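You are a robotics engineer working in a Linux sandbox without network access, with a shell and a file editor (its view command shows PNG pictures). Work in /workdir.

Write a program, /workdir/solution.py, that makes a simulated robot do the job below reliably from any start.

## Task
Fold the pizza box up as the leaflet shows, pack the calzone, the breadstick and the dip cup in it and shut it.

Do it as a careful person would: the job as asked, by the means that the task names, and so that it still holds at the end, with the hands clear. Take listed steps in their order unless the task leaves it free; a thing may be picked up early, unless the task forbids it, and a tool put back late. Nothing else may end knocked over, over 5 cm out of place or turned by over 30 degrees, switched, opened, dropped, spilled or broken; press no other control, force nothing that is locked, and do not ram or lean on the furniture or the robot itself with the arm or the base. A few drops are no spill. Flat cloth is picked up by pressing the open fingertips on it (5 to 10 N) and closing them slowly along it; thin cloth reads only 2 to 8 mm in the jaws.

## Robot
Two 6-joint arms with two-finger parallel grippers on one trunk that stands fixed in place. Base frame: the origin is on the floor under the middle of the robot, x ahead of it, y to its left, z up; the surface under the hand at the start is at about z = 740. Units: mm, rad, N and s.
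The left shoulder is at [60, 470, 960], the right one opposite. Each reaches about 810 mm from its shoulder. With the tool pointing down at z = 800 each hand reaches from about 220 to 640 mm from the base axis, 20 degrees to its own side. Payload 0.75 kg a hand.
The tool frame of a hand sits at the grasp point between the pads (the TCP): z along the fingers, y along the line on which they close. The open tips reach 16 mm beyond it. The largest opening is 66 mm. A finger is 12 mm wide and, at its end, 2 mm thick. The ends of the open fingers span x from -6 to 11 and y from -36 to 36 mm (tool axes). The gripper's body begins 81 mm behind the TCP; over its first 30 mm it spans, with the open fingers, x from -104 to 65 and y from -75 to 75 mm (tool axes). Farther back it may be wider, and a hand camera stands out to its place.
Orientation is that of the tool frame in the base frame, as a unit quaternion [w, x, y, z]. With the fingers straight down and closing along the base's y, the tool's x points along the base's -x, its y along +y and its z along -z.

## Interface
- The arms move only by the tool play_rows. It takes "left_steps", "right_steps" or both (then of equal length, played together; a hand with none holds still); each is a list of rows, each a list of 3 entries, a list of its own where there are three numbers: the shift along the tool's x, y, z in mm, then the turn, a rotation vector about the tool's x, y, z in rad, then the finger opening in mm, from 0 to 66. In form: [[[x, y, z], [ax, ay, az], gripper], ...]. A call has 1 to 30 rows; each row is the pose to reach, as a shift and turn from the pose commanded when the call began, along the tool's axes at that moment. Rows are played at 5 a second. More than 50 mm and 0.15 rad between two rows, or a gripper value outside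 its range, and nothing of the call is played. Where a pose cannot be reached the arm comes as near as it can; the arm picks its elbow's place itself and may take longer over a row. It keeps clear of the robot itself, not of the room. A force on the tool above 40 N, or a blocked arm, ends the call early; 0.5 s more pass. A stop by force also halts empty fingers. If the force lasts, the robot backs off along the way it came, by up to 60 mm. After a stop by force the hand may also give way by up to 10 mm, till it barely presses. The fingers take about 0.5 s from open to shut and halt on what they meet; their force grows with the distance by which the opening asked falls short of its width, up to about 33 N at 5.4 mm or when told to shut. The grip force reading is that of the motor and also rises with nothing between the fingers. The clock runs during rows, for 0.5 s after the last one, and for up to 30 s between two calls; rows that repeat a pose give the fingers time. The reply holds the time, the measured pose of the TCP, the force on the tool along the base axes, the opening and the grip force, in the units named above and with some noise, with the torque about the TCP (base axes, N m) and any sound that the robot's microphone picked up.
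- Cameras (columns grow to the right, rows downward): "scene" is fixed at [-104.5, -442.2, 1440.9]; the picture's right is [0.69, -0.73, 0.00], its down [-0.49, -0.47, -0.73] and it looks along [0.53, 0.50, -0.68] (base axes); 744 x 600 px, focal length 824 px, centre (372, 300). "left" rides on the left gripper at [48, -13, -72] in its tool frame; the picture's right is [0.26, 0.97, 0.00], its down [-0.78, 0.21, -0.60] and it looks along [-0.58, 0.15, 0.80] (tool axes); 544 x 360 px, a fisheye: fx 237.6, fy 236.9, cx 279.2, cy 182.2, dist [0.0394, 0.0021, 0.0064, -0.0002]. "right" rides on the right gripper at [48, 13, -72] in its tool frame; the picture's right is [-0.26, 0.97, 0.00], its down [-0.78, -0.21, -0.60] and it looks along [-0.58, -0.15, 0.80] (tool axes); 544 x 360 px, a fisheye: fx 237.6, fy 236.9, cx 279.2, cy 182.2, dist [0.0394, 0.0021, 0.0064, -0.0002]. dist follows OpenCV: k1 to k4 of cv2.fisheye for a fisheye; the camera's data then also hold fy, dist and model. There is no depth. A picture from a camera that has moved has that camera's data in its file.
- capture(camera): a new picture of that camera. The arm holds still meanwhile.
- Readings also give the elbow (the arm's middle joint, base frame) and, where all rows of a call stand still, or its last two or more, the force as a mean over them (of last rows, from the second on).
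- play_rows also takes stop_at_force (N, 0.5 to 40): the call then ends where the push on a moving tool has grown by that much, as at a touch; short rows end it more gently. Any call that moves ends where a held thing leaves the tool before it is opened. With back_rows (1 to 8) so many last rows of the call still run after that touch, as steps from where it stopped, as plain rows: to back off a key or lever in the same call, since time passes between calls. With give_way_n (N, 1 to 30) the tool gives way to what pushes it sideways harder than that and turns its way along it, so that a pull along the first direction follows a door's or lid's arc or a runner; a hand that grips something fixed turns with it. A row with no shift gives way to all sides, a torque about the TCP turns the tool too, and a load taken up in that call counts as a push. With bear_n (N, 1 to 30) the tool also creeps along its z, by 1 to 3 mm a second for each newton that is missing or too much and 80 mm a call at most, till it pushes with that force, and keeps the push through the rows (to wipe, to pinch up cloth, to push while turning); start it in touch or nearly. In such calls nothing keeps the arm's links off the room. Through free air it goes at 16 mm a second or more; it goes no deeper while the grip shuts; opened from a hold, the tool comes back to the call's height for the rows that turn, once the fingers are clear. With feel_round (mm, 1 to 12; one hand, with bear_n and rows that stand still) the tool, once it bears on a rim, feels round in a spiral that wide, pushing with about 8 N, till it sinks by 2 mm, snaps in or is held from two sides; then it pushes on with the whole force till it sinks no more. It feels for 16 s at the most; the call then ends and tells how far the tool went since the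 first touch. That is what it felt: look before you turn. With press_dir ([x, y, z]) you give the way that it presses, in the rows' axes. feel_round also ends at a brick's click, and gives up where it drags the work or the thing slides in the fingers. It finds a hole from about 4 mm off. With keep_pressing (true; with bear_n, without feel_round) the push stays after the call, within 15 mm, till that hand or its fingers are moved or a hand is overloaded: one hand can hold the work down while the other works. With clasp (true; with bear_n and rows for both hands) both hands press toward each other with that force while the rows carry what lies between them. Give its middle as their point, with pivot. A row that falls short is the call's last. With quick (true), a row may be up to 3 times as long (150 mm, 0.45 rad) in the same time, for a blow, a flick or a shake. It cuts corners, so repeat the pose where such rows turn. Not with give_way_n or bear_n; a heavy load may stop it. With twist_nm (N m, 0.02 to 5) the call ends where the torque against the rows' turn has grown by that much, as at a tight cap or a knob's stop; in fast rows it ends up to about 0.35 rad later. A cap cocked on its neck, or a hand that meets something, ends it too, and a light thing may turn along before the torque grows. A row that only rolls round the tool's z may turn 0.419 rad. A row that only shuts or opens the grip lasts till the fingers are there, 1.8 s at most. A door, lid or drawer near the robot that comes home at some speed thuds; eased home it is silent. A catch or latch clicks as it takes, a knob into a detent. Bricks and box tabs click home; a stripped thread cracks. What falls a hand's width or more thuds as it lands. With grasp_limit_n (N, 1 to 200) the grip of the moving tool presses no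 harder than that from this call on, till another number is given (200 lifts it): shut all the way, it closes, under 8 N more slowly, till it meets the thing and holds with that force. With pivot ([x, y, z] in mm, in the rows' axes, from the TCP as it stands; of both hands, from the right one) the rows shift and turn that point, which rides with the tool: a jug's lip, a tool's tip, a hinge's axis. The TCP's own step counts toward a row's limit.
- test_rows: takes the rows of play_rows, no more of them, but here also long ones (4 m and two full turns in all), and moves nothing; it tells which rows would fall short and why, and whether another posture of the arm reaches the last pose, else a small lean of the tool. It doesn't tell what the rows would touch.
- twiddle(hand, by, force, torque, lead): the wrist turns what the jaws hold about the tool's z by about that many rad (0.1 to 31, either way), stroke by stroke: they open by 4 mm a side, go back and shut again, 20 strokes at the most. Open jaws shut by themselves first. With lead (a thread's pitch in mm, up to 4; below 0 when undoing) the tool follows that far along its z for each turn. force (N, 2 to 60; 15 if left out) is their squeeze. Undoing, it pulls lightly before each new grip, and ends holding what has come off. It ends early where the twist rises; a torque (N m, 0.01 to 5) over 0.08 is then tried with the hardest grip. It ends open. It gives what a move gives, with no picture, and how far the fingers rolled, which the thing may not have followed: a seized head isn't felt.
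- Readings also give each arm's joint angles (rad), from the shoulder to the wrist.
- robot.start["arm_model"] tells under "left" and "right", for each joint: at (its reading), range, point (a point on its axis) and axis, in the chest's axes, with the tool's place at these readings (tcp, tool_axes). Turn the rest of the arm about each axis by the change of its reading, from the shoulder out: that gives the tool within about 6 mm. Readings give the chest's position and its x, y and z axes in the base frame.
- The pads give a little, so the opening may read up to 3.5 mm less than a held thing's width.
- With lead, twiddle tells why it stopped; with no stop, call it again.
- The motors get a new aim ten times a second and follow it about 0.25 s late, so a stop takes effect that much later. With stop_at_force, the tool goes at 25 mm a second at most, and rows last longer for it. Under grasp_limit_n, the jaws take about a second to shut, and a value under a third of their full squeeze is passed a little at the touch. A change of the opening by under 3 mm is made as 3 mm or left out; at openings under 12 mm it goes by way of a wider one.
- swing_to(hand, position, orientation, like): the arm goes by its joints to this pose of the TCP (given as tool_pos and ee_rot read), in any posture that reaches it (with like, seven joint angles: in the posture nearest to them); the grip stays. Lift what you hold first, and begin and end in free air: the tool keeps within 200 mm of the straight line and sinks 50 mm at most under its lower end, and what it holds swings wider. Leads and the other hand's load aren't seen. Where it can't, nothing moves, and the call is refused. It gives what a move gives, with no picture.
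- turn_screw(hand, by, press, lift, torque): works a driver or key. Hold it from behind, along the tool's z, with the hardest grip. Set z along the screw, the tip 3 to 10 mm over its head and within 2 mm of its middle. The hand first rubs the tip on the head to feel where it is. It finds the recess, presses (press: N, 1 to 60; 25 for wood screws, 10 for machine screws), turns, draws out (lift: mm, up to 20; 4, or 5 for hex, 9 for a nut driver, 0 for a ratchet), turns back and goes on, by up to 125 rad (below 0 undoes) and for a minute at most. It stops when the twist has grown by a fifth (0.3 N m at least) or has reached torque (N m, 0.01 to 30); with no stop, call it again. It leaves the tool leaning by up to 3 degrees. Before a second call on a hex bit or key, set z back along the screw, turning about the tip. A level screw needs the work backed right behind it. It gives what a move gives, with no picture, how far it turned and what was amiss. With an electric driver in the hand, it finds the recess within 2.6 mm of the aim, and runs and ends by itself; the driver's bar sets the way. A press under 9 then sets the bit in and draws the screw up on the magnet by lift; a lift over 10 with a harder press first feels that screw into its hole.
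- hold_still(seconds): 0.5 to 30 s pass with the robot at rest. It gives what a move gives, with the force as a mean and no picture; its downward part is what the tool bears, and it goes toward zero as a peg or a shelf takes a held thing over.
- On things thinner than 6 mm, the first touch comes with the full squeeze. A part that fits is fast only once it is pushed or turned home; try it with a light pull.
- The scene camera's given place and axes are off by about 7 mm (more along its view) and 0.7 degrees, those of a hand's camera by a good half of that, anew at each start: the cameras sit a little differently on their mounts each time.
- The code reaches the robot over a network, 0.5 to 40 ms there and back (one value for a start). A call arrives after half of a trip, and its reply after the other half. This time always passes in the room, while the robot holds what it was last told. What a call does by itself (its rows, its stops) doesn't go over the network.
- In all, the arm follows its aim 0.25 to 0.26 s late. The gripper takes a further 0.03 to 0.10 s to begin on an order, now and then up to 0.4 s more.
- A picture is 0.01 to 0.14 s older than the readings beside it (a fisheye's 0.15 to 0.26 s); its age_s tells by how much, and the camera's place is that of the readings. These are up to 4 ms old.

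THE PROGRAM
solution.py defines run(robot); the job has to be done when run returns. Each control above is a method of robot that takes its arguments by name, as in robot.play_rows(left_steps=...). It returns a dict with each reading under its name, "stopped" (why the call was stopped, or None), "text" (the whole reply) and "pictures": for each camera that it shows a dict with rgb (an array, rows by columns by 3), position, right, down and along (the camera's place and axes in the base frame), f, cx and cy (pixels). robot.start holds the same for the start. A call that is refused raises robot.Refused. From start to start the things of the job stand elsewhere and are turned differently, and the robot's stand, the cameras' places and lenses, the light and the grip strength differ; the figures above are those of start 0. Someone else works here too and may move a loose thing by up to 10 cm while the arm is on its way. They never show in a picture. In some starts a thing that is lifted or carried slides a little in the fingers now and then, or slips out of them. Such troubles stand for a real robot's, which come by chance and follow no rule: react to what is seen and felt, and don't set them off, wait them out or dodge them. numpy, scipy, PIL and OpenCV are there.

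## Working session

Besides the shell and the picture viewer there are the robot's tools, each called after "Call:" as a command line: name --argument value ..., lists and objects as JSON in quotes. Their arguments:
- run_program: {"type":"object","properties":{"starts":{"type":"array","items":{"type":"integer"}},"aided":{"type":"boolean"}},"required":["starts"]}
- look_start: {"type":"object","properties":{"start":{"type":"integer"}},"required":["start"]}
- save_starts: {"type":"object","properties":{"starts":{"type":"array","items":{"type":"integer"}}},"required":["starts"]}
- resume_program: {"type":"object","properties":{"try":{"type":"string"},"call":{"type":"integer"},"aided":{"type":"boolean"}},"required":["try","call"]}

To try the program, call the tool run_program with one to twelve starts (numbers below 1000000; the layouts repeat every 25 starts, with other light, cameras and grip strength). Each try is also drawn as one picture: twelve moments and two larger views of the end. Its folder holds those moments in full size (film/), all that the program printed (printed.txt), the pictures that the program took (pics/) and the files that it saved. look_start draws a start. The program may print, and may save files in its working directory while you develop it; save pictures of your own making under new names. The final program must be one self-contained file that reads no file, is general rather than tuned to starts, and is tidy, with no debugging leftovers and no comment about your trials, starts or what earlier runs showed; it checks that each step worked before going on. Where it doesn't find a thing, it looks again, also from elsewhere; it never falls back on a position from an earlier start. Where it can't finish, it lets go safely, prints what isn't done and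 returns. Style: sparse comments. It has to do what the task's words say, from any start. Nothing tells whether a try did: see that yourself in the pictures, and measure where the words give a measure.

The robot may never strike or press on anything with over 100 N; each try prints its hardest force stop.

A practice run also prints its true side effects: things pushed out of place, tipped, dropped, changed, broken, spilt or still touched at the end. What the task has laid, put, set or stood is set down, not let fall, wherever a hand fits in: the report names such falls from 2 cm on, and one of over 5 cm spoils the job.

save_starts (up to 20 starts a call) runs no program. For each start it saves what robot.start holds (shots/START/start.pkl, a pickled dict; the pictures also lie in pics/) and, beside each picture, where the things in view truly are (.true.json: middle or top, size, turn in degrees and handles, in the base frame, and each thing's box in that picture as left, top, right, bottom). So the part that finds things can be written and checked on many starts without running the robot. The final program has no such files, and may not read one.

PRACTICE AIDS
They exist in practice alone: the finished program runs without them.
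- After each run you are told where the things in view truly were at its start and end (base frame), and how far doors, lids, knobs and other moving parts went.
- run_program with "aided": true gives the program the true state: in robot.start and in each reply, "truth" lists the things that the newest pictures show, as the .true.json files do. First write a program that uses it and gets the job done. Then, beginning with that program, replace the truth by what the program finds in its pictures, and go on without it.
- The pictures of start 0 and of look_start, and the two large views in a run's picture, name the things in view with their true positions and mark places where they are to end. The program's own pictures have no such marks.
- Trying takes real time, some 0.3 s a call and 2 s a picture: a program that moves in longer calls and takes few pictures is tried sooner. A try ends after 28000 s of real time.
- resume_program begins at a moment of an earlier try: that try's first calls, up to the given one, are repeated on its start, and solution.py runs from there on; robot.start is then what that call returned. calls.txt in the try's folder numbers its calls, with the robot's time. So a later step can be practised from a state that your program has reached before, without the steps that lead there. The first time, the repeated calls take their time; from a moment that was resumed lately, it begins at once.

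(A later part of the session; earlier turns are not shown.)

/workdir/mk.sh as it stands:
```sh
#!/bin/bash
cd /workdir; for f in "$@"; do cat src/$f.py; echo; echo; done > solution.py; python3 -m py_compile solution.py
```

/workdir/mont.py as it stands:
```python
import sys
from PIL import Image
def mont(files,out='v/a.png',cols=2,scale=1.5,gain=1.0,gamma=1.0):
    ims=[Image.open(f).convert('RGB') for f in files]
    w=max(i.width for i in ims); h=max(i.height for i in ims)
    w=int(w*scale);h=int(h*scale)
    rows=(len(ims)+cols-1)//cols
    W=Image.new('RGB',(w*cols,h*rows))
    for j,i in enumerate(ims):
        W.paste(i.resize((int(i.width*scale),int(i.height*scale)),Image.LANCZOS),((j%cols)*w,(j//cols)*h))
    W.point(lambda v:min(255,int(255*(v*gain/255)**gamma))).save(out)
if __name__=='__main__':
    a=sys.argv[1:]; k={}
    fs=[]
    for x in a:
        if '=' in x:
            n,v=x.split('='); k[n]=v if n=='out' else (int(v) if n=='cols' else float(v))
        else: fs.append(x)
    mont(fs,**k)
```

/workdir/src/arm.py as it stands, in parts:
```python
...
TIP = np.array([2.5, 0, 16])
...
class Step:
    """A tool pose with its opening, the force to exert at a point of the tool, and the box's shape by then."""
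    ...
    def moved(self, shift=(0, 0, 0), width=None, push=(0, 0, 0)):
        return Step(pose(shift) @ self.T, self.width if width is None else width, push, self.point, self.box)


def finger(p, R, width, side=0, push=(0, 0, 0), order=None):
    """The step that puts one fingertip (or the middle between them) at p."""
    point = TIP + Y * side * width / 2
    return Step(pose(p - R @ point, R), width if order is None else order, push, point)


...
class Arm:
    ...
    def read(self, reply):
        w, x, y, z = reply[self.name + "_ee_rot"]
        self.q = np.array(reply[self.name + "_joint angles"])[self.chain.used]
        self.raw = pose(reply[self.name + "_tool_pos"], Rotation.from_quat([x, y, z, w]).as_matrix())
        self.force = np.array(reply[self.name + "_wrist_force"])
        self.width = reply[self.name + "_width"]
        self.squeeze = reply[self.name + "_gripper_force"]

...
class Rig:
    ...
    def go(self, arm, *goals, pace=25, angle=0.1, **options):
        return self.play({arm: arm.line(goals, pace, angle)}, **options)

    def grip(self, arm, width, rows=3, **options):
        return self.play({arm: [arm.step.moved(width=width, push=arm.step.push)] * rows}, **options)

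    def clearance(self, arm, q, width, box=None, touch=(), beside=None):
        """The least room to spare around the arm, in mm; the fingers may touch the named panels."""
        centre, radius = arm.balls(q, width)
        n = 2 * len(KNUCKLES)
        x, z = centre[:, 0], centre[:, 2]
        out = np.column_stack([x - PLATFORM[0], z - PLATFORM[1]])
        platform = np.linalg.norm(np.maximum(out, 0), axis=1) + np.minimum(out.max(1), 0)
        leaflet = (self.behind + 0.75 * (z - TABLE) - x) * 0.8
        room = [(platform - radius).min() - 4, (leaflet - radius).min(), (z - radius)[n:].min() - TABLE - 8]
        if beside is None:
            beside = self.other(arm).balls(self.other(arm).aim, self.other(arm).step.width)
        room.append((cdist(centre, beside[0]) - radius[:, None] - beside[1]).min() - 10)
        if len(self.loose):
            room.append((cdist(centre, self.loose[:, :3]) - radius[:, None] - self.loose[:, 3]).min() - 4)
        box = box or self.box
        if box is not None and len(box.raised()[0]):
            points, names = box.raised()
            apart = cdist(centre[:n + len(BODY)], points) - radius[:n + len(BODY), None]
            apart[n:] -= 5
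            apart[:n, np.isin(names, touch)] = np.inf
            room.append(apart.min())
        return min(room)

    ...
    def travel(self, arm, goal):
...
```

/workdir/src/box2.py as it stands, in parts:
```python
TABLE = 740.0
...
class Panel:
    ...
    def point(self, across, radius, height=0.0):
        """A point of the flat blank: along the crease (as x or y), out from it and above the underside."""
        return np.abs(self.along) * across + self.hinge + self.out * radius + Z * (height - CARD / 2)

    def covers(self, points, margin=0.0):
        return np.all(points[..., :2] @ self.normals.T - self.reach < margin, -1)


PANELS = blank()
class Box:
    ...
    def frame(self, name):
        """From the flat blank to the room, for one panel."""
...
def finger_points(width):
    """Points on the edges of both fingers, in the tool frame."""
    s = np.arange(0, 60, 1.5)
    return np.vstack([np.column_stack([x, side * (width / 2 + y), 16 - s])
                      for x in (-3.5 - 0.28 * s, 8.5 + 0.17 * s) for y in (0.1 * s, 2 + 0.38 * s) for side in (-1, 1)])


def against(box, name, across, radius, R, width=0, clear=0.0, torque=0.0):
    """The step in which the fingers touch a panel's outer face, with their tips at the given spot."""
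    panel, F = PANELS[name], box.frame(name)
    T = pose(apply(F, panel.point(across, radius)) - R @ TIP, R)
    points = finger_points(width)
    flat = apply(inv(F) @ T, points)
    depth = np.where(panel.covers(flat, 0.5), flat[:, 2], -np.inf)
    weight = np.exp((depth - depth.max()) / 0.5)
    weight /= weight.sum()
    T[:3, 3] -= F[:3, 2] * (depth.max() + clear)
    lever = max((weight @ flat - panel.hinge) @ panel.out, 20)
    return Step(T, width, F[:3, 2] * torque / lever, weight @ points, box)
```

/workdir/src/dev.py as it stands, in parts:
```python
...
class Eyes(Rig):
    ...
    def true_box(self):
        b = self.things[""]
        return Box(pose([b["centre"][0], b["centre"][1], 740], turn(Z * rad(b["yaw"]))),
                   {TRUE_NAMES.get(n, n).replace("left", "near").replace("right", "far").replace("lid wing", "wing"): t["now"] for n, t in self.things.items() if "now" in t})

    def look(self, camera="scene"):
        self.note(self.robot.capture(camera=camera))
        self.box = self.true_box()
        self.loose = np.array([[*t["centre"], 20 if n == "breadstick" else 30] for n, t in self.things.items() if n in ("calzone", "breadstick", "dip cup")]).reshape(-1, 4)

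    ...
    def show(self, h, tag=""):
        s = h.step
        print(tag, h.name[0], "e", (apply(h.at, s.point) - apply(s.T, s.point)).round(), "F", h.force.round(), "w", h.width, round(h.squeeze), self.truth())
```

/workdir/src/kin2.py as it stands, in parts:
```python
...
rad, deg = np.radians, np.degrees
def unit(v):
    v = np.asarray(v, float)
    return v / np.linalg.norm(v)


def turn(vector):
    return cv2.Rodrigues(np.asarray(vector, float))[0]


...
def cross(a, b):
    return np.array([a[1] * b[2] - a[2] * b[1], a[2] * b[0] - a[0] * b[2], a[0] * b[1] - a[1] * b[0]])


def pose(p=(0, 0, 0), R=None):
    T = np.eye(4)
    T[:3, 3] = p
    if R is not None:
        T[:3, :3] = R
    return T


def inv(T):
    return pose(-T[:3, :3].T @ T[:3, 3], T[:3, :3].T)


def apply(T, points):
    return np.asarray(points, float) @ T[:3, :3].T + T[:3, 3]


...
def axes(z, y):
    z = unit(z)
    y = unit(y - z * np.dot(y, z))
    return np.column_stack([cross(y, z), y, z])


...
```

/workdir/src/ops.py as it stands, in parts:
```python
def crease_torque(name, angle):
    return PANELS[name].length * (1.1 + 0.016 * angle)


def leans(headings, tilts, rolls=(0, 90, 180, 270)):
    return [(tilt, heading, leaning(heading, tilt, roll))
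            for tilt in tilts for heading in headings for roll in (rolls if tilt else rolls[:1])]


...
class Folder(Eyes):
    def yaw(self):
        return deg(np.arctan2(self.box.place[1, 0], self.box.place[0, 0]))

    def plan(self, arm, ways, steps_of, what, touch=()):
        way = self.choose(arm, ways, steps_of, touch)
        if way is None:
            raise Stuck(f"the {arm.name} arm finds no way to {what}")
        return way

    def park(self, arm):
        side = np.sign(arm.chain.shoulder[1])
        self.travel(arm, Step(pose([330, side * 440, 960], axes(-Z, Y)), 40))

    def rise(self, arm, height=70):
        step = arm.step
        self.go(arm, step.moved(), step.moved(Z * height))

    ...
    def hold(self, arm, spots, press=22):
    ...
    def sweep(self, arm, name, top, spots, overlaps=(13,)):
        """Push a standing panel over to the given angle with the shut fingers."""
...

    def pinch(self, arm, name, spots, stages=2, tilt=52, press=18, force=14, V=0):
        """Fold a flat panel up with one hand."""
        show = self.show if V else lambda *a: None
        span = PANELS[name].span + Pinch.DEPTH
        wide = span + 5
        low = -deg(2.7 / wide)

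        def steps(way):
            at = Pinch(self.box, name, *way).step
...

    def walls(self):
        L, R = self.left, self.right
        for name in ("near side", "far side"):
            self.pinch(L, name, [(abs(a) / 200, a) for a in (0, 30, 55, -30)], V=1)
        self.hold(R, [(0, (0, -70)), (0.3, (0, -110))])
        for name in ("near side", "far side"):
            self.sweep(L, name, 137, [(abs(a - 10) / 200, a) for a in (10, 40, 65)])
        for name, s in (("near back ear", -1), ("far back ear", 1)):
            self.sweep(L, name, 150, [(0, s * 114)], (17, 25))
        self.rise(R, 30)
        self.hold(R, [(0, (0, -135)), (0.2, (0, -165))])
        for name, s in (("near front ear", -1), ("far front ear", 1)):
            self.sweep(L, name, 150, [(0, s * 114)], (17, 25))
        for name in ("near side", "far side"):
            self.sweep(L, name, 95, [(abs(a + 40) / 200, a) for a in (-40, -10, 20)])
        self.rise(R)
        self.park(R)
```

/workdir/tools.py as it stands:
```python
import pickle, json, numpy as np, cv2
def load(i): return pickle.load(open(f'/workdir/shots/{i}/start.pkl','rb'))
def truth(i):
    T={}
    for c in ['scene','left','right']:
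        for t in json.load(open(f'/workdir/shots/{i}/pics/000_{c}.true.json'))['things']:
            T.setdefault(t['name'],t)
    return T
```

```bash
cd /workdir; sed -n 120,195p src/f1.py; python3 - <<'EOF'
from tools import *
import numpy as np
for i in range(25):
    t=truth(i)
    if isinstance(t,dict): d=t
    else: d={x['name']:x for x in t}
    b=d['pizza box']; s=d.get('serving board')
    if s:
        a=np.radians(s['yaw']); 
        print(i,b['centre'][:2],b['yaw'],s['centre'][:2],s['yaw'],s['size'][:2], [ [round(v) for v in d[n]['centre'][:2]] for n in ('calzone','dip cup') if n in d])
    else: print(i,b['centre'][:2],b['yaw'])
EOF
```

```text
    B = g.box()
    def S(y, z, tilt, lean, w, order=None, push=0):
        R = B[:3, :3] @ turn(X * rad(tilt)) @ turn(-Y * rad(lean)) @ axes(-Z, Y)
        return finger(apply(B, [10, y, z]), R, w, 1, B[:3, 1] * push, order)
    g.swing(h, S(-215, 90, 24, 0, 0))
    g.go(h, [S(-215, 3, 24, 0, 0), S(-196, 3, 24, 0, 0)], pace=15); g.show(h)
    for a in [(-187, 20, 26, 0, 0, 0, 1), (-172, 42, 30, 0, 0, 0, 2), (-150, 58, 30, 5, 0, 0, 2), (-120, 68, 30, 10, 0, 0, 3), (-90, 74, 30, 15, 0, 0, 3), (-76, 72, 30, 20, 16, None, 3),
              (-62, 66, 28, 25, 35, None, 3), (-48, 56, 20, 25, 48, None, 3), (-52, 36, 10, 25, 42, None, 3), (-66, 24, 4, 25, 28, None, 4), (-76, 20, 2, 25, 18, None, 4), (-83, 20, 0, 25, 10, 0, 4)]:
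        g.go(h, S(*a), pace=10, grasp_limit_n=20); g.show(h, a[:2])
        if a[0] in (-90, -48, -66): g.snap("left")
    g.grip(h, 0); g.show(h); g.snap("left")
    g.go(h, [S(-75, 20, 0, 25, 26), S(-75, 20, 0, 25, 26), S(-75, 100, 0, 25, 26)]); g.show(h); g.snap("left")


def ear(g, h, sx, sy, R, top, r=45, z=24, V=0):
    B = g.box()
    hinge = np.array([sx * 86.5, sy * 88.2, z])
    def S(a, f=0, up=0):
        d = np.array([-sx * np.sin(rad(a)), sy * np.cos(rad(a)), 0]); n = np.array([sx * np.cos(rad(a)), sy * np.sin(rad(a)), 0])
        return finger(apply(B, hinge + r * d + 8 * n + Z * up), R, 0, 0, -B[:3, :3] @ n * f)
    g.swing(h, S(-26, up=75))
    path = [S(-26), S(0), S(20, 1), S(45, 1.5), S(70, 2), S(90, 2), S(110, 2.5), S(130, 3), S(top, 3)]
    for p in (path if V else [path]):
        g.go(h, p, pace=12); g.show(h, top)
    g.go(h, [S(120, 1), S(90), S(60), S(60, up=75)], pace=20); g.snap(h.name); g.show(h, 'end')


def ear(g, h, name, R, top, r=38, V=0):
    box = g.model()
    s = PANELS[PANELS[name].parent].out[0]
    def S(a, f=0, clear=0):
        return against(box.bent({name: a}), name, s * 114, r, R, 0, clear, f)
    start = S(0, clear=14)
    g.swing(h, Step(pose(Z * 70) @ start.T, 0))
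    path = [start, S(0), S(20, 1), S(45, 1.5), S(70, 2), S(90, 2), S(110, 2.5), S(130, 3), S(top, 3)]
    for p in (path if V else [path]):
        g.go(h, p, pace=12); g.show(h, top)
    end = S(80, clear=12)
    g.go(h, [S(120, 1), S(90), end, Step(pose(Z * 70) @ end.T, 0)], pace=20); g.snap(h.name); g.show(h, 'end')


def sweep(g, h, name, across, r, R, top, w=0, V=0, force=6):
    box = g.model(); a0 = box.angles[name]
    def S(a, f=0, clear=0):
        return against(box.bent({name: a}), name, across, r, R, w, clear, f)
    start = S(a0, clear=12)
    g.swing(h, Step(pose(Z * 70) @ start.T, w))
    path = [start] + [S(a, force * min(1, (a - a0) / 40)) for a in np.linspace(a0, top, 6)]
    for p in (path if V else [path]):
        g.go(h, p, pace=12); g.show(h, top)
    end = S(a0 + 5, clear=12)
    g.go(h, [S(top * .7 + a0 * .3, 1), S(top * .3 + a0 * .7), end, Step(pose(Z * 70) @ end.T, w)], pace=20); g.snap(h.name); g.show(h, 'end')


def drag(g, h, spot, to, lean=0, press=10):
    R = turn(-X * rad(lean)) @ g.box()[:3, :3] @ axes(-Z, X)
    p = apply(g.box(), [*spot, 2. + 6 * np.sin(rad(lean))]); d = np.r_[np.array(to) - g.box()[:2, 3], 0]
    g.swing(h, finger(p + 90 * Z, R, 50))
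    f = -press * Z + 0.4 * press * unit(d)
    g.go(h, [finger(p + 8 * Z, R, 50), finger(p, R, 50), finger(p, R, 50, 0, -press * Z), finger(p, R, 50, 0, f), finger(p + d, R, 50, 0, f)], pace=10); g.show(h, 'drag')
    unhold(g, h)


def raise_front(g, h, R, V=1):
    box = g.model()
    a0 = box.angles["inner"]
    def S(a, f=0, clear=0, r=33):
        s = against(box.bent({"front": a, "inner": a0 + min(a, 20)}), "inner", 0, r, R, 0, clear, f)
        return s
    start = corner(apply(box.place, [0, -215, 2]), R, 0, -Z)
    g.swing(h, Step(pose(Z * 90) @ start.T, 0))
    g.go(h, [start, corner(apply(box.place, [0, -197, 2]), R, 0, -Z)], pace=15); g.show(h, 'under')
    for a in (10, 20, 35, 50, 65, 80, 95, 105):
        g.go(h, S(a, 4), pace=12); g.show(h, a)
    g.snap("left")
    g.go(h, [S(80, 2), S(60), S(40), S(30, clear=15)], pace=20); g.snap("left"); g.show(h, 'end')
0 [416.0, 110.0] 11.0 [474.0, -222.0] -62.0 [125.0, 280.0] [[398, -261], [545, -185]]
1 [447.0, 127.0] 39.0 [456.0, -206.0] -78.0 [125.0, 280.0] [[373, -224], [534, -190]]
2 [382.0, 43.0] -19.0 [453.0, -251.0] -95.0 [125.0, 280.0] [[368, -244], [533, -258]]
3 [492.0, 129.0] -5.0 [441.0, -181.0] -94.0 [125.0, 280.0] [[356, -176], [521, -187]]
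4 [412.0, 115.0] 11.0
5 [321.0, 192.0] 21.0 [530.0, -153.0] 76.0 [125.0, 280.0] [[613, -174], [453, -133]]
6 [439.0, 220.0] -2.0 [485.0, -133.0] -107.0 [125.0, 280.0] [[403, -109], [561, -157]]
7 [483.0, 43.0] 2.0 [360.0, -276.0] 97.0 [125.0, 280.0] [[444, -265], [280, -285]]
8 [338.0, 118.0] 2.0 [388.0, -168.0] -95.0 [125.0, 280.0] [[303, -161], [468, -175]]
9 [389.0, 76.0] 35.0 [395.0, -241.0] -96.0 [125.0, 280.0] [[311, -232], [475, -250]]
10 [375.0, 163.0] 44.0
11 [381.0, 62.0] 21.0 [522.0, -260.0] -85.0 [125.0, 280.0] [[437, -268], [602, -252]]
12 [405.0, 228.0] 7.0 [446.0, -133.0] 88.0 [125.0, 280.0] [[531, -136], [366, -131]]
13 [397.0, 9.0] 4.0 [416.0, -290.0] -90.0 [125.0, 280.0] [[331, -291], [496, -290]]
14 [453.0, 112.0] -16.0 [628.0, -264.0] -95.0 [125.0, 280.0] [[544, -256], [708, -271]]
15 [442.0, 237.0] 43.0 [471.0, -133.0] -110.0 [125.0, 280.0] [[391, -105], [546, -160]]
16 [424.0, 203.0] 37.0 [453.0, -92.0] 105.0 [125.0, 280.0] [[535, -70], [375, -112]]
17 [393.0, 79.0] 10.0 [486.0, -245.0] -92.0 [125.0, 280.0] [[401, -242], [566, -248]]
18 [390.0, 94.0] -2.0 [485.0, -264.0] 88.0 [125.0, 280.0] [[569, -267], [405, -262]]
19 [398.0, 120.0] 6.0 [471.0, -201.0] -49.0 [125.0, 280.0] [[407, -257], [531, -148]]
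20 [389.0, 149.0] -12.0 [466.0, -176.0] 60.0 [125.0, 280.0] [[540, -218], [396, -137]]
21 [436.0, 244.0] -33.0 [486.0, -83.0] 94.0 [125.0, 280.0] [[571, -77], [407, -88]]
22 [489.0, 179.0] 12.0 [616.0, -189.0] -84.0 [125.0, 280.0] [[532, -199], [695, -181]]
23 [321.0, 176.0] -7.0 [389.0, -129.0] -93.0 [125.0, 280.0] [[304, -124], [469, -134]]
24 [491.0, 118.0] -9.0 [502.0, -180.0] -84.0 [125.0, 280.0] [[417, -189], [581, -172]]
```

```bash
cd /workdir; tail -3 runs/029_start0/calls.txt; python3 - <<'EOF'
s=open('src/ops.py').read()
s=s.replace("""    def walls(self):""","""    def front_axes(self, tilt, lean, side):
        return self.box.place[:3, :3] @ turn(X * rad(tilt)) @ turn(-Y * rad(lean)) @ axes(-Z, side * Y)

    def raise_front(self, arm, V=0):
        \"\"\"Scoop up the raised inner wall and push the front wall upright with it.\"\"\"
        box = self.box
        top, inner, first = box.angles["top"], box.angles["inner"], box.angles["front"]

        def at(way, angle, clear=0, load=0):
            across, lean, side = way
            bent = box.bent({"front": angle, "top": top + 7 * load, "inner": inner + 7 * load})
            step = against(bent, "inner", across, 33, self.front_axes(45 - angle / 6, lean, side))
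            step = step.moved(-clear * box.place[:3, 1], push=bent.frame("inner")[:3, 2] * load * crease_torque("front", angle) / 100)
            return step.moved(Z * max(0, TABLE + 4 - apply(step.T, TIP)[2]), push=step.push)

        def steps(way):
            start, end = at(way, first, 22), at(way, 45, 15)
            return [start.moved(Z * 60), start, at(way, 45), at(way, 98, load=1), end, end.moved(Z * 50)]

        ways = [(abs(lean) / 60 + abs(across) / 100, (across, lean, side)) for across in (0, -25, 25) for lean in (0, 10, 20) for side in (1, -1)]
        way = self.plan(arm, ways, steps, "raise the front wall", ["inner", "top", "front"])
        above, start, _, _, end, away = steps(way)
        self.travel(arm, above)
        path = [start, at(way, first)] + [at(way, a, load=min(1, (a - first) / 15)) for a in np.linspace(first, 98, 8)[1:]]
        for part in ([[p] for p in path] if V else [path]):
            self.go(arm, *part, pace=12); self.show(arm, "raise")
        self.go(arm, at(way, 75, load=0.4), at(way, 55), end, away, pace=20)
        self.look(arm.name); self.show(arm, f"front {way}")

    def roll(self, arm, V=0):
        \"\"\"Roll the inner wall over with one finger while the other backs the front wall, then squeeze it home.\"\"\"
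        box = self.box
        over, first = box.angles["top"] + box.angles["inner"], box.angles["front"]

        def at(way, front, over, tilt, width, radius=36, load=1, clear=0):
            across, lean, side = way
            bent = box.bent({"front": front, "top": over / 2, "inner": over / 2})
            F = bent.frame("inner")
            spot = apply(F, PANELS["inner"].point(across, radius, -1 - clear))
            lift = load * (crease_torque("front", front) / 95 if front < 88 else crease_torque("top", over / 2) / 45)
            step = finger(spot, self.front_axes(tilt, lean, side), width, side, F[:3, 2] * lift * (over < 120))
            step.box = bent
            return step

        def path(way):
            return [at(way, first, over, 30, 0, load=0, clear=16), at(way, first, over, 30, 0, load=0, clear=4),
                    at(way, 70, over + 10, 30, 0, clear=3), at(way, 92, over + 15, 30, 15, clear=3), at(way, 92, 65, 28, 42, clear=2),
                    at(way, 92, 90, 22, 54), at(way, 92, 112, 14, 52), at(way, 92, 135, 6, 43, 39), at(way, 92, 158, 2, 28, 41),
                    at(way, 92, 180, 0, 12, 41)]

        def steps(way):
            keys = path(way)
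            last = keys[-1].moved(box.place[:3, 1] * 6, 30)
            return [keys[0].moved(Z * 50), keys[0], keys[3], keys[5], keys[7], keys[9], last, last.moved(Z * 70)]

        ways = [(abs(lean) / 60 + abs(across) / 100, (across, lean, side)) for across in (0, -15) for lean in (0, 8, 16, 24, 30) for side in (1, -1)]
        way = self.plan(arm, ways, steps, "roll the inner wall over", ["inner", "top", "front", "near front ear", "far front ear"])
        keys = steps(way)
        self.travel(arm, keys[0])
        for part in ([[p] for p in path(way)] if V else [path(way)]):
            self.go(arm, *part, pace=10, grasp_limit_n=200); self.show(arm, "roll")
        self.grip(arm, 0); self.show(arm, "squeeze")
        self.look("left")
        self.grip(arm, arm.width + 4, 1)
        self.go(arm, keys[-2], keys[-1])
        self.look(arm.name); self.show(arm, f"rolled {way}")

    def walls(self):""")
open('src/ops.py','w').write(s)
EOF
cat > src/e17.py <<'EOF'
def run(robot):
    g = Folder(robot); L, R = g.left, g.right
    g.look(); print(g.truth())
    g.park(R)
    g.pinch(L, "inner", [(0, 0)], stages=1, tilt=44, V=1)
    g.hold(L, [(0, (0, 50))])
    g.raise_front(R, V=1)
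EOF
./mk.sh kin2 arm box2 dev ops e17
```

```text
105 215.0 s play_rows
106 215.0 s capture
107 221.0 s play_rows
```

Call:
resume_program --try "runs/029_start0" --call 107 --aided true

```text
start 0: the program ran to its end; ended at 267 s after 29 calls; force stops 0; side effects: wp box is still touched; picture: runs/037_start0/film.png
truly, at the start (base frame, mm): pizza box middle [416.0, 110.0, 741.0], turned 11.0 degrees; calzone middle [398.0, -261.0, 761.0], turned -55.0 degrees; pizza box inside top [416.0, 111.0, 743.0], turned 11.0 degrees; breadstick middle [474.0, -222.0, 760.0], turned -68.0 degrees; dip cup middle [545.0, -185.0, 762.0], turned -52.0 degrees; pizza box left side middle [306.0, 88.0, 741.0], turned to 0.0 degrees (shut 90.0, open 0.0); pizza box left front ear middle [329.0, -27.0, 741.0], turned to -0.0 degrees (shut 90.0, open 0.0); pizza box front wall middle [439.0, -5.0, 741.0], turned to -0.0 degrees (shut 90.0, open 0.0); pizza box wall top middle [445.0, -34.0, 741.0], turned to -0.0 degrees (shut 90.0, open 0.0); serving board middle [474.0, -222.0, 745.0], turned -62.0 degrees; pizza box left back ear middle [284.0, 202.0, 741.0], turned to 0.0 degrees (shut 90.0, open 0.0); pizza box inner wall middle [450.0, -62.0, 741.0], turned to 0.0 degrees (shut 90.0, open 0.0); pizza box back wall middle [394.0, 225.0, 741.0], turned to -0.0 degrees (shut 90.0, open 0.0); pizza box right side middle [526.0, 132.0, 741.0], turned to 0.0 degrees (shut 90.0, open 0.0); pizza box right front ear middle [549.0, 16.0, 741.0], turned to -0.0 degrees (shut 90.0, open 0.0); pizza box right back ear middle [503.0, 246.0, 741.0], turned to 0.0 degrees (shut 90.0, open 0.0)
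truly, at the end (base frame, mm): pizza box middle [387.0, 179.0, 741.0], turned 7.0 degrees; calzone middle [398.0, -261.0, 761.0], turned -55.0 degrees; pizza box inside top [387.0, 181.0, 743.0], turned 7.0 degrees; breadstick middle [474.0, -222.0, 760.0], turned -68.0 degrees; dip cup middle [545.0, -185.0, 762.0], turned -52.0 degrees; pizza box back wall middle [372.0, 295.0, 741.0], turned to 0.0 degrees (shut 90.0, open 0.0); pizza box inner wall middle [405.0, 37.0, 806.0], turned to 15.6 degrees (shut 90.0, open 0.0); pizza box right back ear middle [445.0, 283.0, 776.0], turned to 74.6 degrees (shut 90.0, open 0.0); pizza box left back ear middle [305.0, 265.0, 775.0], turned to 73.3 degrees (shut 90.0, open 0.0); pizza box wall top middle [404.0, 50.0, 780.0], turned to 3.4 degrees (shut 90.0, open 0.0); pizza box right side middle [483.0, 191.0, 765.0], turned to 67.8 degrees (shut 90.0, open 0.0); pizza box left side middle [292.0, 167.0, 765.0], turned to 67.7 degrees (shut 90.0, open 0.0); pizza box front wall middle [401.0, 70.0, 760.0], turned to 45.2 degrees (shut 90.0, open 0.0); pizza box left front ear middle [330.0, 78.0, 776.0], turned to 81.7 degrees (shut 90.0, open 0.0); pizza box right front ear middle [468.0, 96.0, 776.0], turned to 81.9 degrees (shut 90.0, open 0.0); pizza box lid middle [358.0, 406.0, 742.0], turned to -0.0 degrees (shut 90.0, open 0.0)
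truly, parts that move: pizza box left side turns from 90 (shut) to 0 (open) degrees: 0 at the start, 0 to 68.8 on the way, 67.7 at the end; pizza box left front ear turns from 90 (shut) to 0 (open) degrees: -0 at the start, -0 to 103.8 on the way, 81.7 at the end; pizza box front wall turns from 90 (shut) to 0 (open) degrees: -0 at the start, -0.1 to 95.4 on the way, 45.2 at the end; pizza box wall top turns from 90 (shut) to 0 (open) degrees: -0 at the start, -0.1 to 13.7 on the way, 3.4 at the end; pizza box left back ear turns from 90 (shut) to 0 (open) degrees: 0 at the start, 0 to 73.6 on the way, 73.3 at the end; pizza box inner wall turns from 90 (shut) to 0 (open) degrees: 0 at the start, -0.1 to 37.9 on the way, 15.6 at the end; pizza box back wall turns from 90 (shut) to 0 (open) degrees: -0 at the start, -0 to -0 on the way, 0 at the end; pizza box right side turns from 90 (shut) to 0 (open) degrees: 0 at the start, 0 to 68.8 on the way, 67.8 at the end
[385, 173, 742] 7  rfe=82 lfe=81 rs=69 ls=69 rbe=75 lbe=73
press l e [-2.  0. -1.] F [ 5. -8. 20.] w 63.2 2 [385, 173, 742] 7  fw=-0
sq l e [-2.  1. -1.] F [  7. -15.  15.] w 56.4 10 [385, 173, 742] 7  iw=-0
tilt l e [-0.  0.  1.] F [ 2. -6. 15.] w 49.7 11 [387, 176, 741] 7  iw=38 wt=11
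back l e [-1.  1. -1.] F [-5.  8. 15.] w 62.6 0 [386, 178, 742] 7  iw=13 wt=0 bw=0
inner (0, 0, 1) l e [ 0.  0. -1.] F [ 2. -3. -5.] w 62.6 0 [386, 178, 742] 7  
hold l e [-1.  0. -0.] F [ 0. -1. 26.] w 6.2 0 [386, 178, 741] 7  fw=0 l=-0 rlw=0
raise r e [-1.  1.  0.] F [-6. -5.  4.] w 0.0 26 [386, 178, 741] 7  
raise r e [ 4. -9. -4.] F [-11. -15.   7.] w 0.0 26 [387, 178, 741] 7  iw=9 wt=-0
raise r e [ 5. -3.  2.] F [-1. -5. -5.] w 0.0 26 [387, 179, 741] 7  iw=31 wt=11 fw=2
raise r e [ 5. -2.  2.] F [ 2. -1. -7.] w 0.0 25 [387, 179, 741] 7  iw=32 wt=13 fw=17
raise r e [ 3. -0.  3.] F [ 2. -2. -6.] w 0.0 26 [387, 179, 741] 7  wt=14 fw=33
raise r e [-1.  3.  4.] F [-6. -9.  2.] w 0.0 26 [387, 179, 741] 7  iw=29 wt=12 fw=52
raise r e [-6.  6.  1.] F [ -8. -10.   1.] w 0.0 26 [387, 179, 741] 7  iw=27 wt=11 fw=69
raise r e [-4.  4.  0.] F [ -7. -12.   2.] w 0.0 26 [387, 179, 741] 7  iw=26 wt=10 fw=82 rfe=86 lfe=86 rs=68 ls=68
raise r e [-4.  3. -1.] F [ -8. -14.   3.] w 0.0 26 [387, 179, 741] 7  fw=95 rfe=104 lfe=104
front (0, 10, 1) r e [ 1. -0. -1.] F [ 1.  1. -6.] w 0.0 26 [387, 179, 741] 7  iw=16 wt=3 fw=45 rfe=82 lfe=82
```

```bash
cd /workdir; tail -2 runs/037_start0/calls.txt; ls runs/037_start0/pics | tail -3; cat > src/e18.py <<'EOF'
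def run(robot):
    g = Folder(robot); L, R = g.left, g.right
    g.look(); print(g.truth())
    g.rise(L)
    g.park(R)
    start = g.box.place
    goal = pose([390, 100, 740], turn(Z * rad(-3)))
    g.hold(L, [(0, (0, 30))], press=14)
    d = goal[:3, 3] - start[:3, 3]
    g.go(L, L.step.moved(push=14 * (0.5 * unit(d) - Z)), L.step.moved(d, push=14 * (0.5 * unit(d) - Z)), pace=8)
    g.go(L, L.step.moved(push=-22 * Z))
    g.look(); g.show(L)
    g.roll(R, V=1)
EOF
./mk.sh kin2 arm box2 dev ops e18
```

```text
135 266.7 s play_rows
136 266.8 s capture
154_left.png
172_right.json
172_right.png
```

Call:
resume_program --try "runs/037_start0" --call 136 --aided true

```text
start 0: the program ran to its end; ended at 306 s after 27 calls; force stops 1, the hardest at 40 N; side effects: wp box is still touched; wp box inner is still touched; picture: runs/038_start0/film.png
truly, at the start (base frame, mm): pizza box middle [416.0, 110.0, 741.0], turned 11.0 degrees; calzone middle [398.0, -261.0, 761.0], turned -55.0 degrees; pizza box inside top [416.0, 111.0, 743.0], turned 11.0 degrees; breadstick middle [474.0, -222.0, 760.0], turned -68.0 degrees; dip cup middle [545.0, -185.0, 762.0], turned -52.0 degrees; pizza box left side middle [306.0, 88.0, 741.0], turned to 0.0 degrees (shut 90.0, open 0.0); pizza box left front ear middle [329.0, -27.0, 741.0], turned to -0.0 degrees (shut 90.0, open 0.0); pizza box front wall middle [439.0, -5.0, 741.0], turned to -0.0 degrees (shut 90.0, open 0.0); pizza box wall top middle [445.0, -34.0, 741.0], turned to -0.0 degrees (shut 90.0, open 0.0); serving board middle [474.0, -222.0, 745.0], turned -62.0 degrees; pizza box left back ear middle [284.0, 202.0, 741.0], turned to 0.0 degrees (shut 90.0, open 0.0); pizza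 box inner wall middle [450.0, -62.0, 741.0], turned to 0.0 degrees (shut 90.0, open 0.0); pizza box back wall middle [394.0, 225.0, 741.0], turned to -0.0 degrees (shut 90.0, open 0.0); pizza box right side middle [526.0, 132.0, 741.0], turned to 0.0 degrees (shut 90.0, open 0.0); pizza box right front ear middle [549.0, 16.0, 741.0], turned to -0.0 degrees (shut 90.0, open 0.0); pizza box right back ear middle [503.0, 246.0, 741.0], turned to 0.0 degrees (shut 90.0, open 0.0)
truly, at the end (base frame, mm): pizza box middle [390.0, 86.0, 741.0], turned 8.0 degrees; calzone middle [398.0, -261.0, 761.0], turned -55.0 degrees; pizza box inside top [389.0, 88.0, 743.0], turned 8.0 degrees; breadstick middle [474.0, -222.0, 760.0], turned -68.0 degrees; dip cup middle [545.0, -185.0, 762.0], turned -52.0 degrees; pizza box inner wall middle [401.0, 4.0, 819.0], turned to 34.2 degrees (shut 90.0, open 0.0); pizza box wall top middle [403.0, -11.0, 796.0], turned to 10.5 degrees (shut 90.0, open 0.0); pizza box back wall middle [374.0, 202.0, 741.0], turned to 0.0 degrees (shut 90.0, open 0.0); pizza box right back ear middle [447.0, 191.0, 776.0], turned to 74.1 degrees (shut 90.0, open 0.0); pizza box left front ear middle [333.0, -13.0, 776.0], turned to 86.3 degrees (shut 90.0, open 0.0); pizza box front wall middle [402.0, -8.0, 767.0], turned to 82.7 degrees (shut 90.0, open 0.0); pizza box left back ear middle [306.0, 172.0, 776.0], turned to 72.9 degrees (shut 90.0, open 0.0); pizza box right side middle [485.0, 99.0, 765.0], turned to 67.1 degrees (shut 90.0, open 0.0); pizza box left side middle [294.0, 73.0, 765.0], turned to 66.8 degrees (shut 90.0, open 0.0); pizza box right front ear middle [471.0, 6.0, 776.0], turned to 86.4 degrees (shut 90.0, open 0.0);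 pizza box lid middle [359.0, 313.0, 741.0], turned to -0.0 degrees (shut 90.0, open 0.0)
truly, parts that move: pizza box left side turns from 90 (shut) to 0 (open) degrees: 0 at the start, 0 to 71.2 on the way, 66.8 at the end; pizza box left front ear turns from 90 (shut) to 0 (open) degrees: -0 at the start, -0 to 141.3 on the way, 86.3 at the end; pizza box front wall turns from 90 (shut) to 0 (open) degrees: -0 at the start, -0.1 to 102.3 on the way, 82.7 at the end; pizza box wall top turns from 90 (shut) to 0 (open) degrees: -0 at the start, -0.1 to 21.3 on the way, 10.5 at the end; pizza box left back ear turns from 90 (shut) to 0 (open) degrees: 0 at the start, 0 to 73.4 on the way, 72.9 at the end; pizza box inner wall turns from 90 (shut) to 0 (open) degrees: 0 at the start, -0.1 to 54.8 on the way, 34.2 at the end; pizza box back wall turns from 90 (shut) to 0 (open) degrees: -0 at the start, -0 to 0.1 on the way, 0 at the end; pizza box right side turns from 90 (shut) to 0 (open) degrees: 0 at the start, 0 to 71.8 on the way, 67.1 at the end
[387, 179, 741] 7  iw=16 rbe=75 lbe=73 wt=3 rs=68 ls=68 fw=45 lfe=82 rfe=82
hold l e [ 1. -0.  0.] F [-2.  1. 16.] w 6.5 0 [384, 181, 741] 7  
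 l e [-0.  0. -0.] F [-3.  2. 23.] w 6.5 0 [386, 104, 741] 6  iw=15 rbe=74 fw=42 lfe=81
roll r e [-0.  0.  0.] F [1. 1. 3.] w 0.0 26 [386, 104, 741] 6  
roll r e [ 1. -1. -0.] F [-6. -6.  1.] w 0.0 25 [386, 104, 741] 6  fw=44
roll r e [-6.  5.  0.] F [-5. -8.  1.] w 0.0 25 [386, 104, 741] 6  iw=16 wt=4 rs=67 ls=67 fw=77 lfe=84 rfe=84
roll r e [-7.  3. -3.] F [ -5. -10.   1.] w 14.6 0 [386, 104, 741] 6  iw=23 wt=9 fw=95 lfe=103 rfe=103
roll r e [-7.  4.  0.] F [-4. -7.  6.] w 42.9 2 [386, 104, 741] 6  iw=40 wt=16 rs=68 ls=68 fw=98 lfe=114 rfe=114
roll r e [-7.  6. 10.] F [-10. -13.  18.] w 54.3 1 [386, 104, 741] 6  iw=48 wt=18 rs=70 ls=70 fw=100 lfe=124 rfe=124
roll r e [-7.  9. 22.] F [-16. -18.  27.] w 51.3 0 [387, 104, 741] 6  iw=50 wt=20 rs=71 ls=71 lfe=126 rfe=126
ODD {'stopped in row 2 (right hand)': 'the force on the tool passed its limit at 40 N (the readings are from after the stop); the commanded pose is now the measured one'}
roll r e [0. 0. 0.] F [3. 6. 5.] w 43.5 1 [387, 105, 741] 6  wt=21 rs=70 lfe=128 rfe=130
roll r e [-4. 26. 47.] F [-11. -12.  24.] w 28.4 0 [387, 105, 741] 7  wt=20 rs=68 ls=70 fw=102 lfe=132 rfe=136
roll r e [-4. 35. 51.] F [-7. -5. 23.] w 13.8 5 [388, 101, 741] 7  iw=52 fw=101 lfe=133 rfe=135
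squeeze r e [-4. 34. 50.] F [-5. -4. 21.] w 0.0 26 [389, 98, 741] 7  iw=54 rs=71 fw=102 lfe=139 rfe=139
rolled (-15, 16, -1) r e [ 2.  3. 11.] F [ 1.  1. -5.] w 30.2 1 [390, 86, 741] 8  iw=34 wt=10 rs=67 ls=67 fw=83 lfe=86 rfe=86
```

```bash
cd /workdir; ls runs/038_start0/pics runs/038_start0/film; python3 mont.py runs/038_start0/film/0[4-9]*.png cols=3 scale=0.7
```

```text
runs/038_start0/film:
00_215s.png
01_227s.png
02_227s.png
03_246s.png
04_259s.png
05_267s.png
06_267s.png
07_281s.png
08_282s.png
09_298s.png
10_298s.png
11_306s.png

runs/038_start0/pics:
174_right.json
174_right.png
175_scene.json
175_scene.png
186_scene.json
186_scene.png
200_left.json
200_left.png
203_right.json
203_right.png
```

View /workdir/v/a.png

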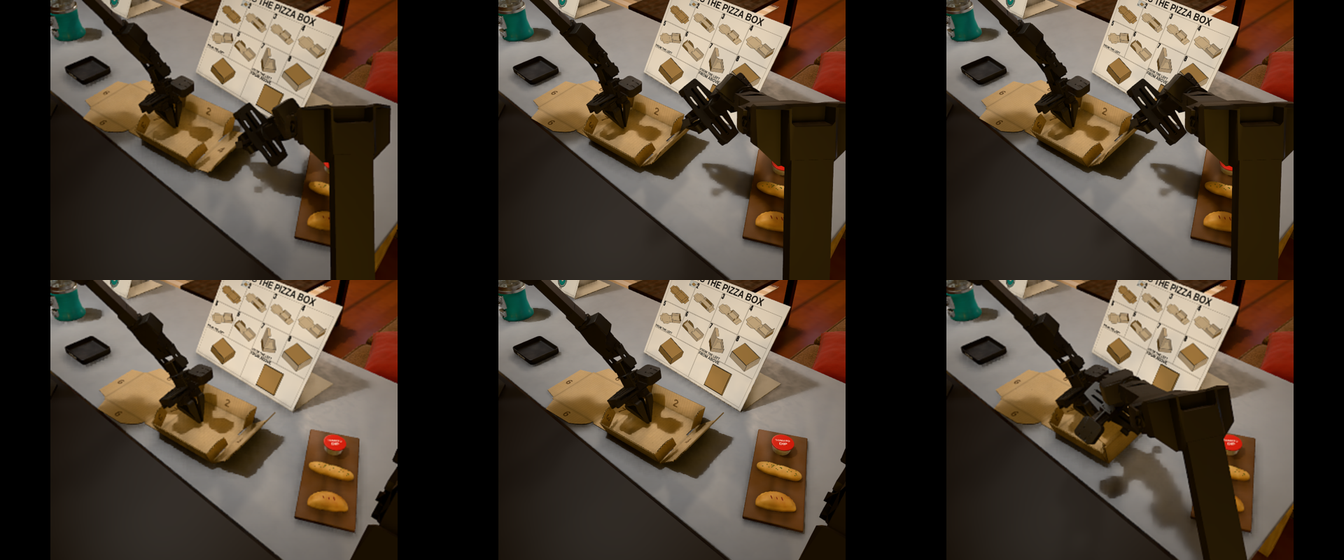

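```bash
cd /workdir
cat > src/e19.py <<'EOF'
def run(robot):
    g = Folder(robot); L, R = g.left, g.right
    g.look(); print(g.truth())
    g.rise(R, 30)
    g.hold(R, [(0, (0, -70)), (0.3, (0, -110))])
    def push(name, top, wait, gain=1.0, tag=""):
        g.box = box = g.true_box(); first = box.angles[name]
        Rm = box.place[:3, :3] @ axes(-Z, Y)
        def at(a, clear=0, load=0):
            st = against(box.bent({name: a}), name, 20, 40, Rm, torque=load * crease_torque(name, a))
            return st.moved(clear * unit(-st.box.frame(name)[:3, 2] * [1, 1, 0]), push=st.push)
        start = at(min(first, 70), 14)
        g.travel(L, start.moved(Z * 65))
        g.go(L, start, *[at(a, load=gain * min(1, max(0, a - first) / 25)) for a in np.linspace(first, top, 5)], pace=12)
        g.show(L, f"{name} {top}")
        for _ in range(wait):
            robot.hold_still(seconds=30)
        if wait: g.grip(L, 0); g.show(L, "held")
        g.go(L, at(top - 25, load=0.3), at(100, load=0.1), at(70, 14), at(70, 14).moved(Z * 65), pace=20)
        g.look("left"); g.show(L, "   rest")
    push("near side", 135, 0)
    push("near side", 135, 1)
    push("near side", 135, 3)
    push("far side", 168, 0, 1.6)
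    push("far side", 168, 1, 1.6)
    robot.hold_still(seconds=30); g.look(); g.show(L, "later")
EOF
./mk.sh kin2 arm box2 dev ops e19
```

```text
(no output)
```

Call:
resume_program --try "runs/021_start0" --call 46 --aided true

```text
start 0: the program ran to its end; ended at 340 s after 38 calls; force stops 1, the hardest at 42 N; side effects: wp box is still touched; wp box left back ear is still touched; picture: runs/039_start0/film.png
truly, at the start (base frame, mm): pizza box middle [416.0, 110.0, 741.0], turned 11.0 degrees; calzone middle [398.0, -261.0, 761.0], turned -55.0 degrees; pizza box inside top [416.0, 111.0, 743.0], turned 11.0 degrees; breadstick middle [474.0, -222.0, 760.0], turned -68.0 degrees; dip cup middle [545.0, -185.0, 762.0], turned -52.0 degrees; pizza box left side middle [306.0, 88.0, 741.0], turned to 0.0 degrees (shut 90.0, open 0.0); pizza box left front ear middle [329.0, -27.0, 741.0], turned to -0.0 degrees (shut 90.0, open 0.0); pizza box front wall middle [439.0, -5.0, 741.0], turned to -0.0 degrees (shut 90.0, open 0.0); pizza box wall top middle [445.0, -34.0, 741.0], turned to -0.0 degrees (shut 90.0, open 0.0); serving board middle [474.0, -222.0, 745.0], turned -62.0 degrees; pizza box left back ear middle [284.0, 202.0, 741.0], turned to 0.0 degrees (shut 90.0, open 0.0); pizza box inner wall middle [450.0, -62.0, 741.0], turned to 0.0 degrees (shut 90.0, open 0.0); pizza box back wall middle [394.0, 225.0, 741.0], turned to -0.0 degrees (shut 90.0, open 0.0); pizza box right side middle [526.0, 132.0, 741.0], turned to 0.0 degrees (shut 90.0, open 0.0); pizza box right front ear middle [549.0, 16.0, 741.0], turned to -0.0 degrees (shut 90.0, open 0.0); pizza box right back ear middle [503.0, 246.0, 741.0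], turned to 0.0 degrees (shut 90.0, open 0.0)
truly, at the end (base frame, mm): pizza box middle [329.0, 86.0, 742.0], turned 27.0 degrees; calzone middle [398.0, -261.0, 761.0], turned -55.0 degrees; pizza box inside top [328.0, 87.0, 743.0], turned 27.0 degrees; breadstick middle [474.0, -222.0, 760.0], turned -68.0 degrees; pizza box right front ear middle [472.0, 28.0, 765.0], turned to -19.3 degrees (shut 90.0, open 0.0); pizza box front wall middle [382.0, -19.0, 742.0], turned to 0.0 degrees (shut 90.0, open 0.0); pizza box right side middle [411.0, 127.0, 767.0], turned to 78.7 degrees (shut 90.0, open 0.0); pizza box wall top middle [395.0, -45.0, 741.0], turned to -0.0 degrees (shut 90.0, open 0.0); pizza box inner wall middle [408.0, -70.0, 742.0], turned to 0.0 degrees (shut 90.0, open 0.0); pizza box left front ear middle [295.0, -62.0, 765.0], turned to -9.6 degrees (shut 90.0, open 0.0); pizza box left side middle [247.0, 44.0, 767.0], turned to 77.2 degrees (shut 90.0, open 0.0); leaflet middle [703.0, 181.0, 873.0], turned -93.0 degrees; pizza box right back ear middle [367.0, 234.0, 765.0], turned to -19.3 degrees (shut 90.0, open 0.0); pizza box back wall middle [276.0, 190.0, 741.0], turned to -0.0 degrees (shut 90.0, open 0.0); pizza box left back ear middle [193.0, 148.0, 766.0], turned to -3.3 degrees (shut 90.0, open 0.0); serving board middle [474.0, -222.0, 745.0], turned -62.0 degrees
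truly, parts that move: pizza box left side turns from 90 (shut) to 0 (open) degrees: 0 at the start, 0 to 145 on the way, 77.2 at the end; pizza box left front ear turns from 90 (shut) to 0 (open) degrees: -0 at the start, -24.8 to -0 on the way, -9.6 at the end; pizza box front wall turns from 90 (shut) to 0 (open) degrees: -0 at the start, -0 to 0.1 on the way, 0 at the end; pizza box wall top turns from 90 (shut) to 0 (open) degrees: -0 at the start, -0 to -0 on the way, -0 at the end; pizza box left back ear turns from 90 (shut) to 0 (open) degrees: 0 at the start, -24.8 to 0 on the way, -3.3 at the end; pizza box inner wall turns from 90 (shut) to 0 (open) degrees: 0 at the start, 0 to 0 on the way, 0 at the end; pizza box back wall turns from 90 (shut) to 0 (open) degrees: -0 at the start, -0 to -0 on the way, -0 at the end; pizza box right side turns from 90 (shut) to 0 (open) degrees: 0 at the start, 0 to 150.1 on the way, 78.7 at the end
[399, 116, 741] 10  rs=68 rfe=-1 lfe=-1 rbe=-1 ls=68 lbe=-1
hold r e [ 1.  0. -0.] F [ 0.  0. 23.] w 5.7 0 [396, 111, 741] 10  
near side 135 l e [13. 10. -0.] F [-10.   8.  11.] w 0.0 14 [396, 111, 741] 10  lfe=-9 ls=140 lbe=-9 llw=0 l=-0
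   rest l e [-2. -1. -0.] F [ 1. -1. -5.] w 0.0 15 [396, 111, 741] 10  lfe=-0 ls=65 lbe=-0
near side 135 l e [13. 10. -0.] F [-8.  5. 12.] w 0.0 14 [396, 111, 741] 10  lfe=-10 ls=140 lbe=-10
held l e [16. 11. -3.] F [-4.  2.  6.] w 0.0 14 [396, 111, 741] 10  lfe=-24 ls=145 lbe=-24
   rest l e [-2. -1. -1.] F [-0. -1. -6.] w 0.0 14 [396, 111, 741] 10  lfe=-9 ls=69 lbe=-9
near side 135 l e [13. 11. -1.] F [-8.  6. 10.] w 0.0 15 [396, 111, 741] 10  lfe=-16 ls=142 lbe=-16
held l e [16. 11. -3.] F [-4.  0.  6.] w 0.0 14 [397, 110, 741] 10  lfe=-25 ls=145 lbe=-25
   rest l e [-2. -1. -1.] F [ 1. -0. -6.] w 0.0 14 [397, 110, 741] 10  lfe=-10 ls=70 lbe=-10
ODD {'stopped in row 17 (left hand)': 'the force on the tool passed its limit at 42 N (the readings are from after the stop); the commanded pose is now the measured one'}
far side 168 l e [0. 0. 0.] F [-2.  3.  5.] w 0.0 0 [392, 111, 741] 12  rs=150 rfe=-45 rbe=-45
   rest l e [ 2. -2.  9.] F [ 1. -1. -4.] w 0.0 0 [392, 111, 741] 12  rs=79 rfe=-19 rbe=-19
far side 168 l e [-25.  -6. -14.] F [-1. -0. 21.] w 0.0 0 [328, 86, 742] 27  rs=103 iw=0 ls=77 bw=-0 lbe=-3 l=0
held l e [-25.  -6. -14.] F [-4.  2. 20.] w 0.0 0 [328, 86, 741] 27  lbe=-2
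   rest l e [ 0.  1. -0.] F [ 1. -1. -5.] w 0.0 0 [329, 86, 742] 27  rs=79 lbe=-3
later l e [ 0.  1. -0.] F [ 1. -1. -5.] w 0.0 0 [329, 86, 742] 27
```

```bash
cd /workdir
python3 - <<'EOF'
s=open('src/box2.py').read()
i=s.index("def against(")
s=s[:i]+'''def against(box, name, across, radius, R, width=0, torque=0.0):
    """The step in which the fingers touch a panel's outer face, with their tips near the given spot."""
    panel, F = PANELS[name], box.frame(name)
    back = -F[:3, 2]
    if back[2] < 0:
        back = unit(back * [1, 1, 0])
    T = pose(apply(F, panel.point(across, radius)) - R @ TIP, R)
    points = finger_points(width)
    flat, way = apply(inv(F) @ T, points), F[:3, :3].T @ back
    shift = flat[:, 2] / -way[2]
    flat += shift[:, None] * way
    shift -= 1000 * ~panel.covers(flat, 0.5)
    weight = np.exp((shift - shift.max()) / 0.5)
    weight /= weight.sum()
    T[:3, 3] += back * (shift.max() if shift.max() > -500 else 0)
    lever = max((weight @ flat - panel.hinge) @ panel.out, 20)
    return Step(T, width, F[:3, 2] * torque / lever, weight @ points, box)


def beside(step, name, margin):
    """The step drawn back from a panel's outer face, so far that the fingers can rise past it."""
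    F = step.box.frame(name)
    back = unit(-F[:3, 2] * [1, 1, 0])
    panel, fingers = apply(F, PANELS[name].cloud), apply(step.T, finger_points(step.width))
    near = (cdist(panel @ cross(back, Z)[:, None], fingers @ cross(back, Z)[:, None]) < 12) & (panel[:, 2:] > fingers[:, 2] - 4)
    overlap = (panel @ back)[:, None] - fingers @ back
    return step.moved(back * (overlap[near].max(initial=0) + margin))
'''
open('src/box2.py','w').write(s)
s=open('src/arm.py').read()
s=s.replace("(z - radius)[n:].min() - TABLE - 8]","(z - radius)[n:].min() - TABLE - 8,\n                5 * (z[:n].min() - TABLE - 8)]")
open('src/arm.py','w').write(s)
s=open('src/ops.py').read()
a=s.index("    def sweep("); b=s.index("    def pinch(")
s=s[:a]+'''    def sweep(self, arm, name, top, spots, overlaps=(13,), gain=1):
        """Push a standing panel over to the given angle with the shut fingers."""
        box, first = self.box, self.box.angles[name]
        last = max(first, 0.55 * (top - 16)) - 5

        def at(way, angle, load=0):
            across, overlap, R = way
            return against(box.bent({name: angle}), name, across, PANELS[name].span - overlap, R,
                           torque=gain * load * crease_torque(name, angle))

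        def steps(way):
            start, end = beside(at(way, first), name, 10), beside(at(way, last), name, 10)
            return [start.moved(Z * 65), start, at(way, (first + top) / 2), at(way, top), end, end.moved(Z * 65)]

        ways = [(cost + tilt / 120 + abs(overlap - overlaps[0]) / 60, (across, overlap, R)) for cost, across in spots for overlap in overlaps
                for tilt, _, R in leans(self.yaw() + np.arange(0, 360, 30), (0, 15, 28, 40), (0, 90, 180, 270))]
        way = self.plan(arm, ways, steps, f"fold the {name}", [name])
        above, start, _, _, end, away = steps(way)
        self.travel(arm, above)
        angles = np.linspace(first, top, int((top - first) / 20) + 2)
        self.go(arm, start, *[at(way, a, load=min(1, (a - first) / 25)) for a in angles], pace=12)
        self.show(arm, f"{name} {way[:2]} {way[2][:, 2].round(2)}")
        self.go(arm, *[at(way, a, load=0.3) for a in np.linspace(top, last, 5)[1:-1]], end, away, pace=20)
        self.look(arm.name)
        self.show(arm, "end")

'''+s[b:]
s=s.replace("""            step = against(bent, "inner", across, 33, self""","""            step = against(bent, "inner", across, 33, self""")
open('src/ops.py','w').write(s)
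EOF
cat > src/e20.py <<'EOF'
def run(robot):
    g = Folder(robot); L, R = g.left, g.right
    g.look(); print(g.truth())
    g.rise(R, 30)
    g.hold(R, [(0, (0, -20)), (0.3, (0, -70))])
    g.look("left")
    g.pinch(L, "far wing", [(0, 245)], V=1)
    for top in (100, 130, 150, 165, 178):
        g.sweep(L, "far wing", top, [(0, 245)], (10,))
EOF
./mk.sh kin2 arm box2 dev ops e20
```

```text
(no output)
```

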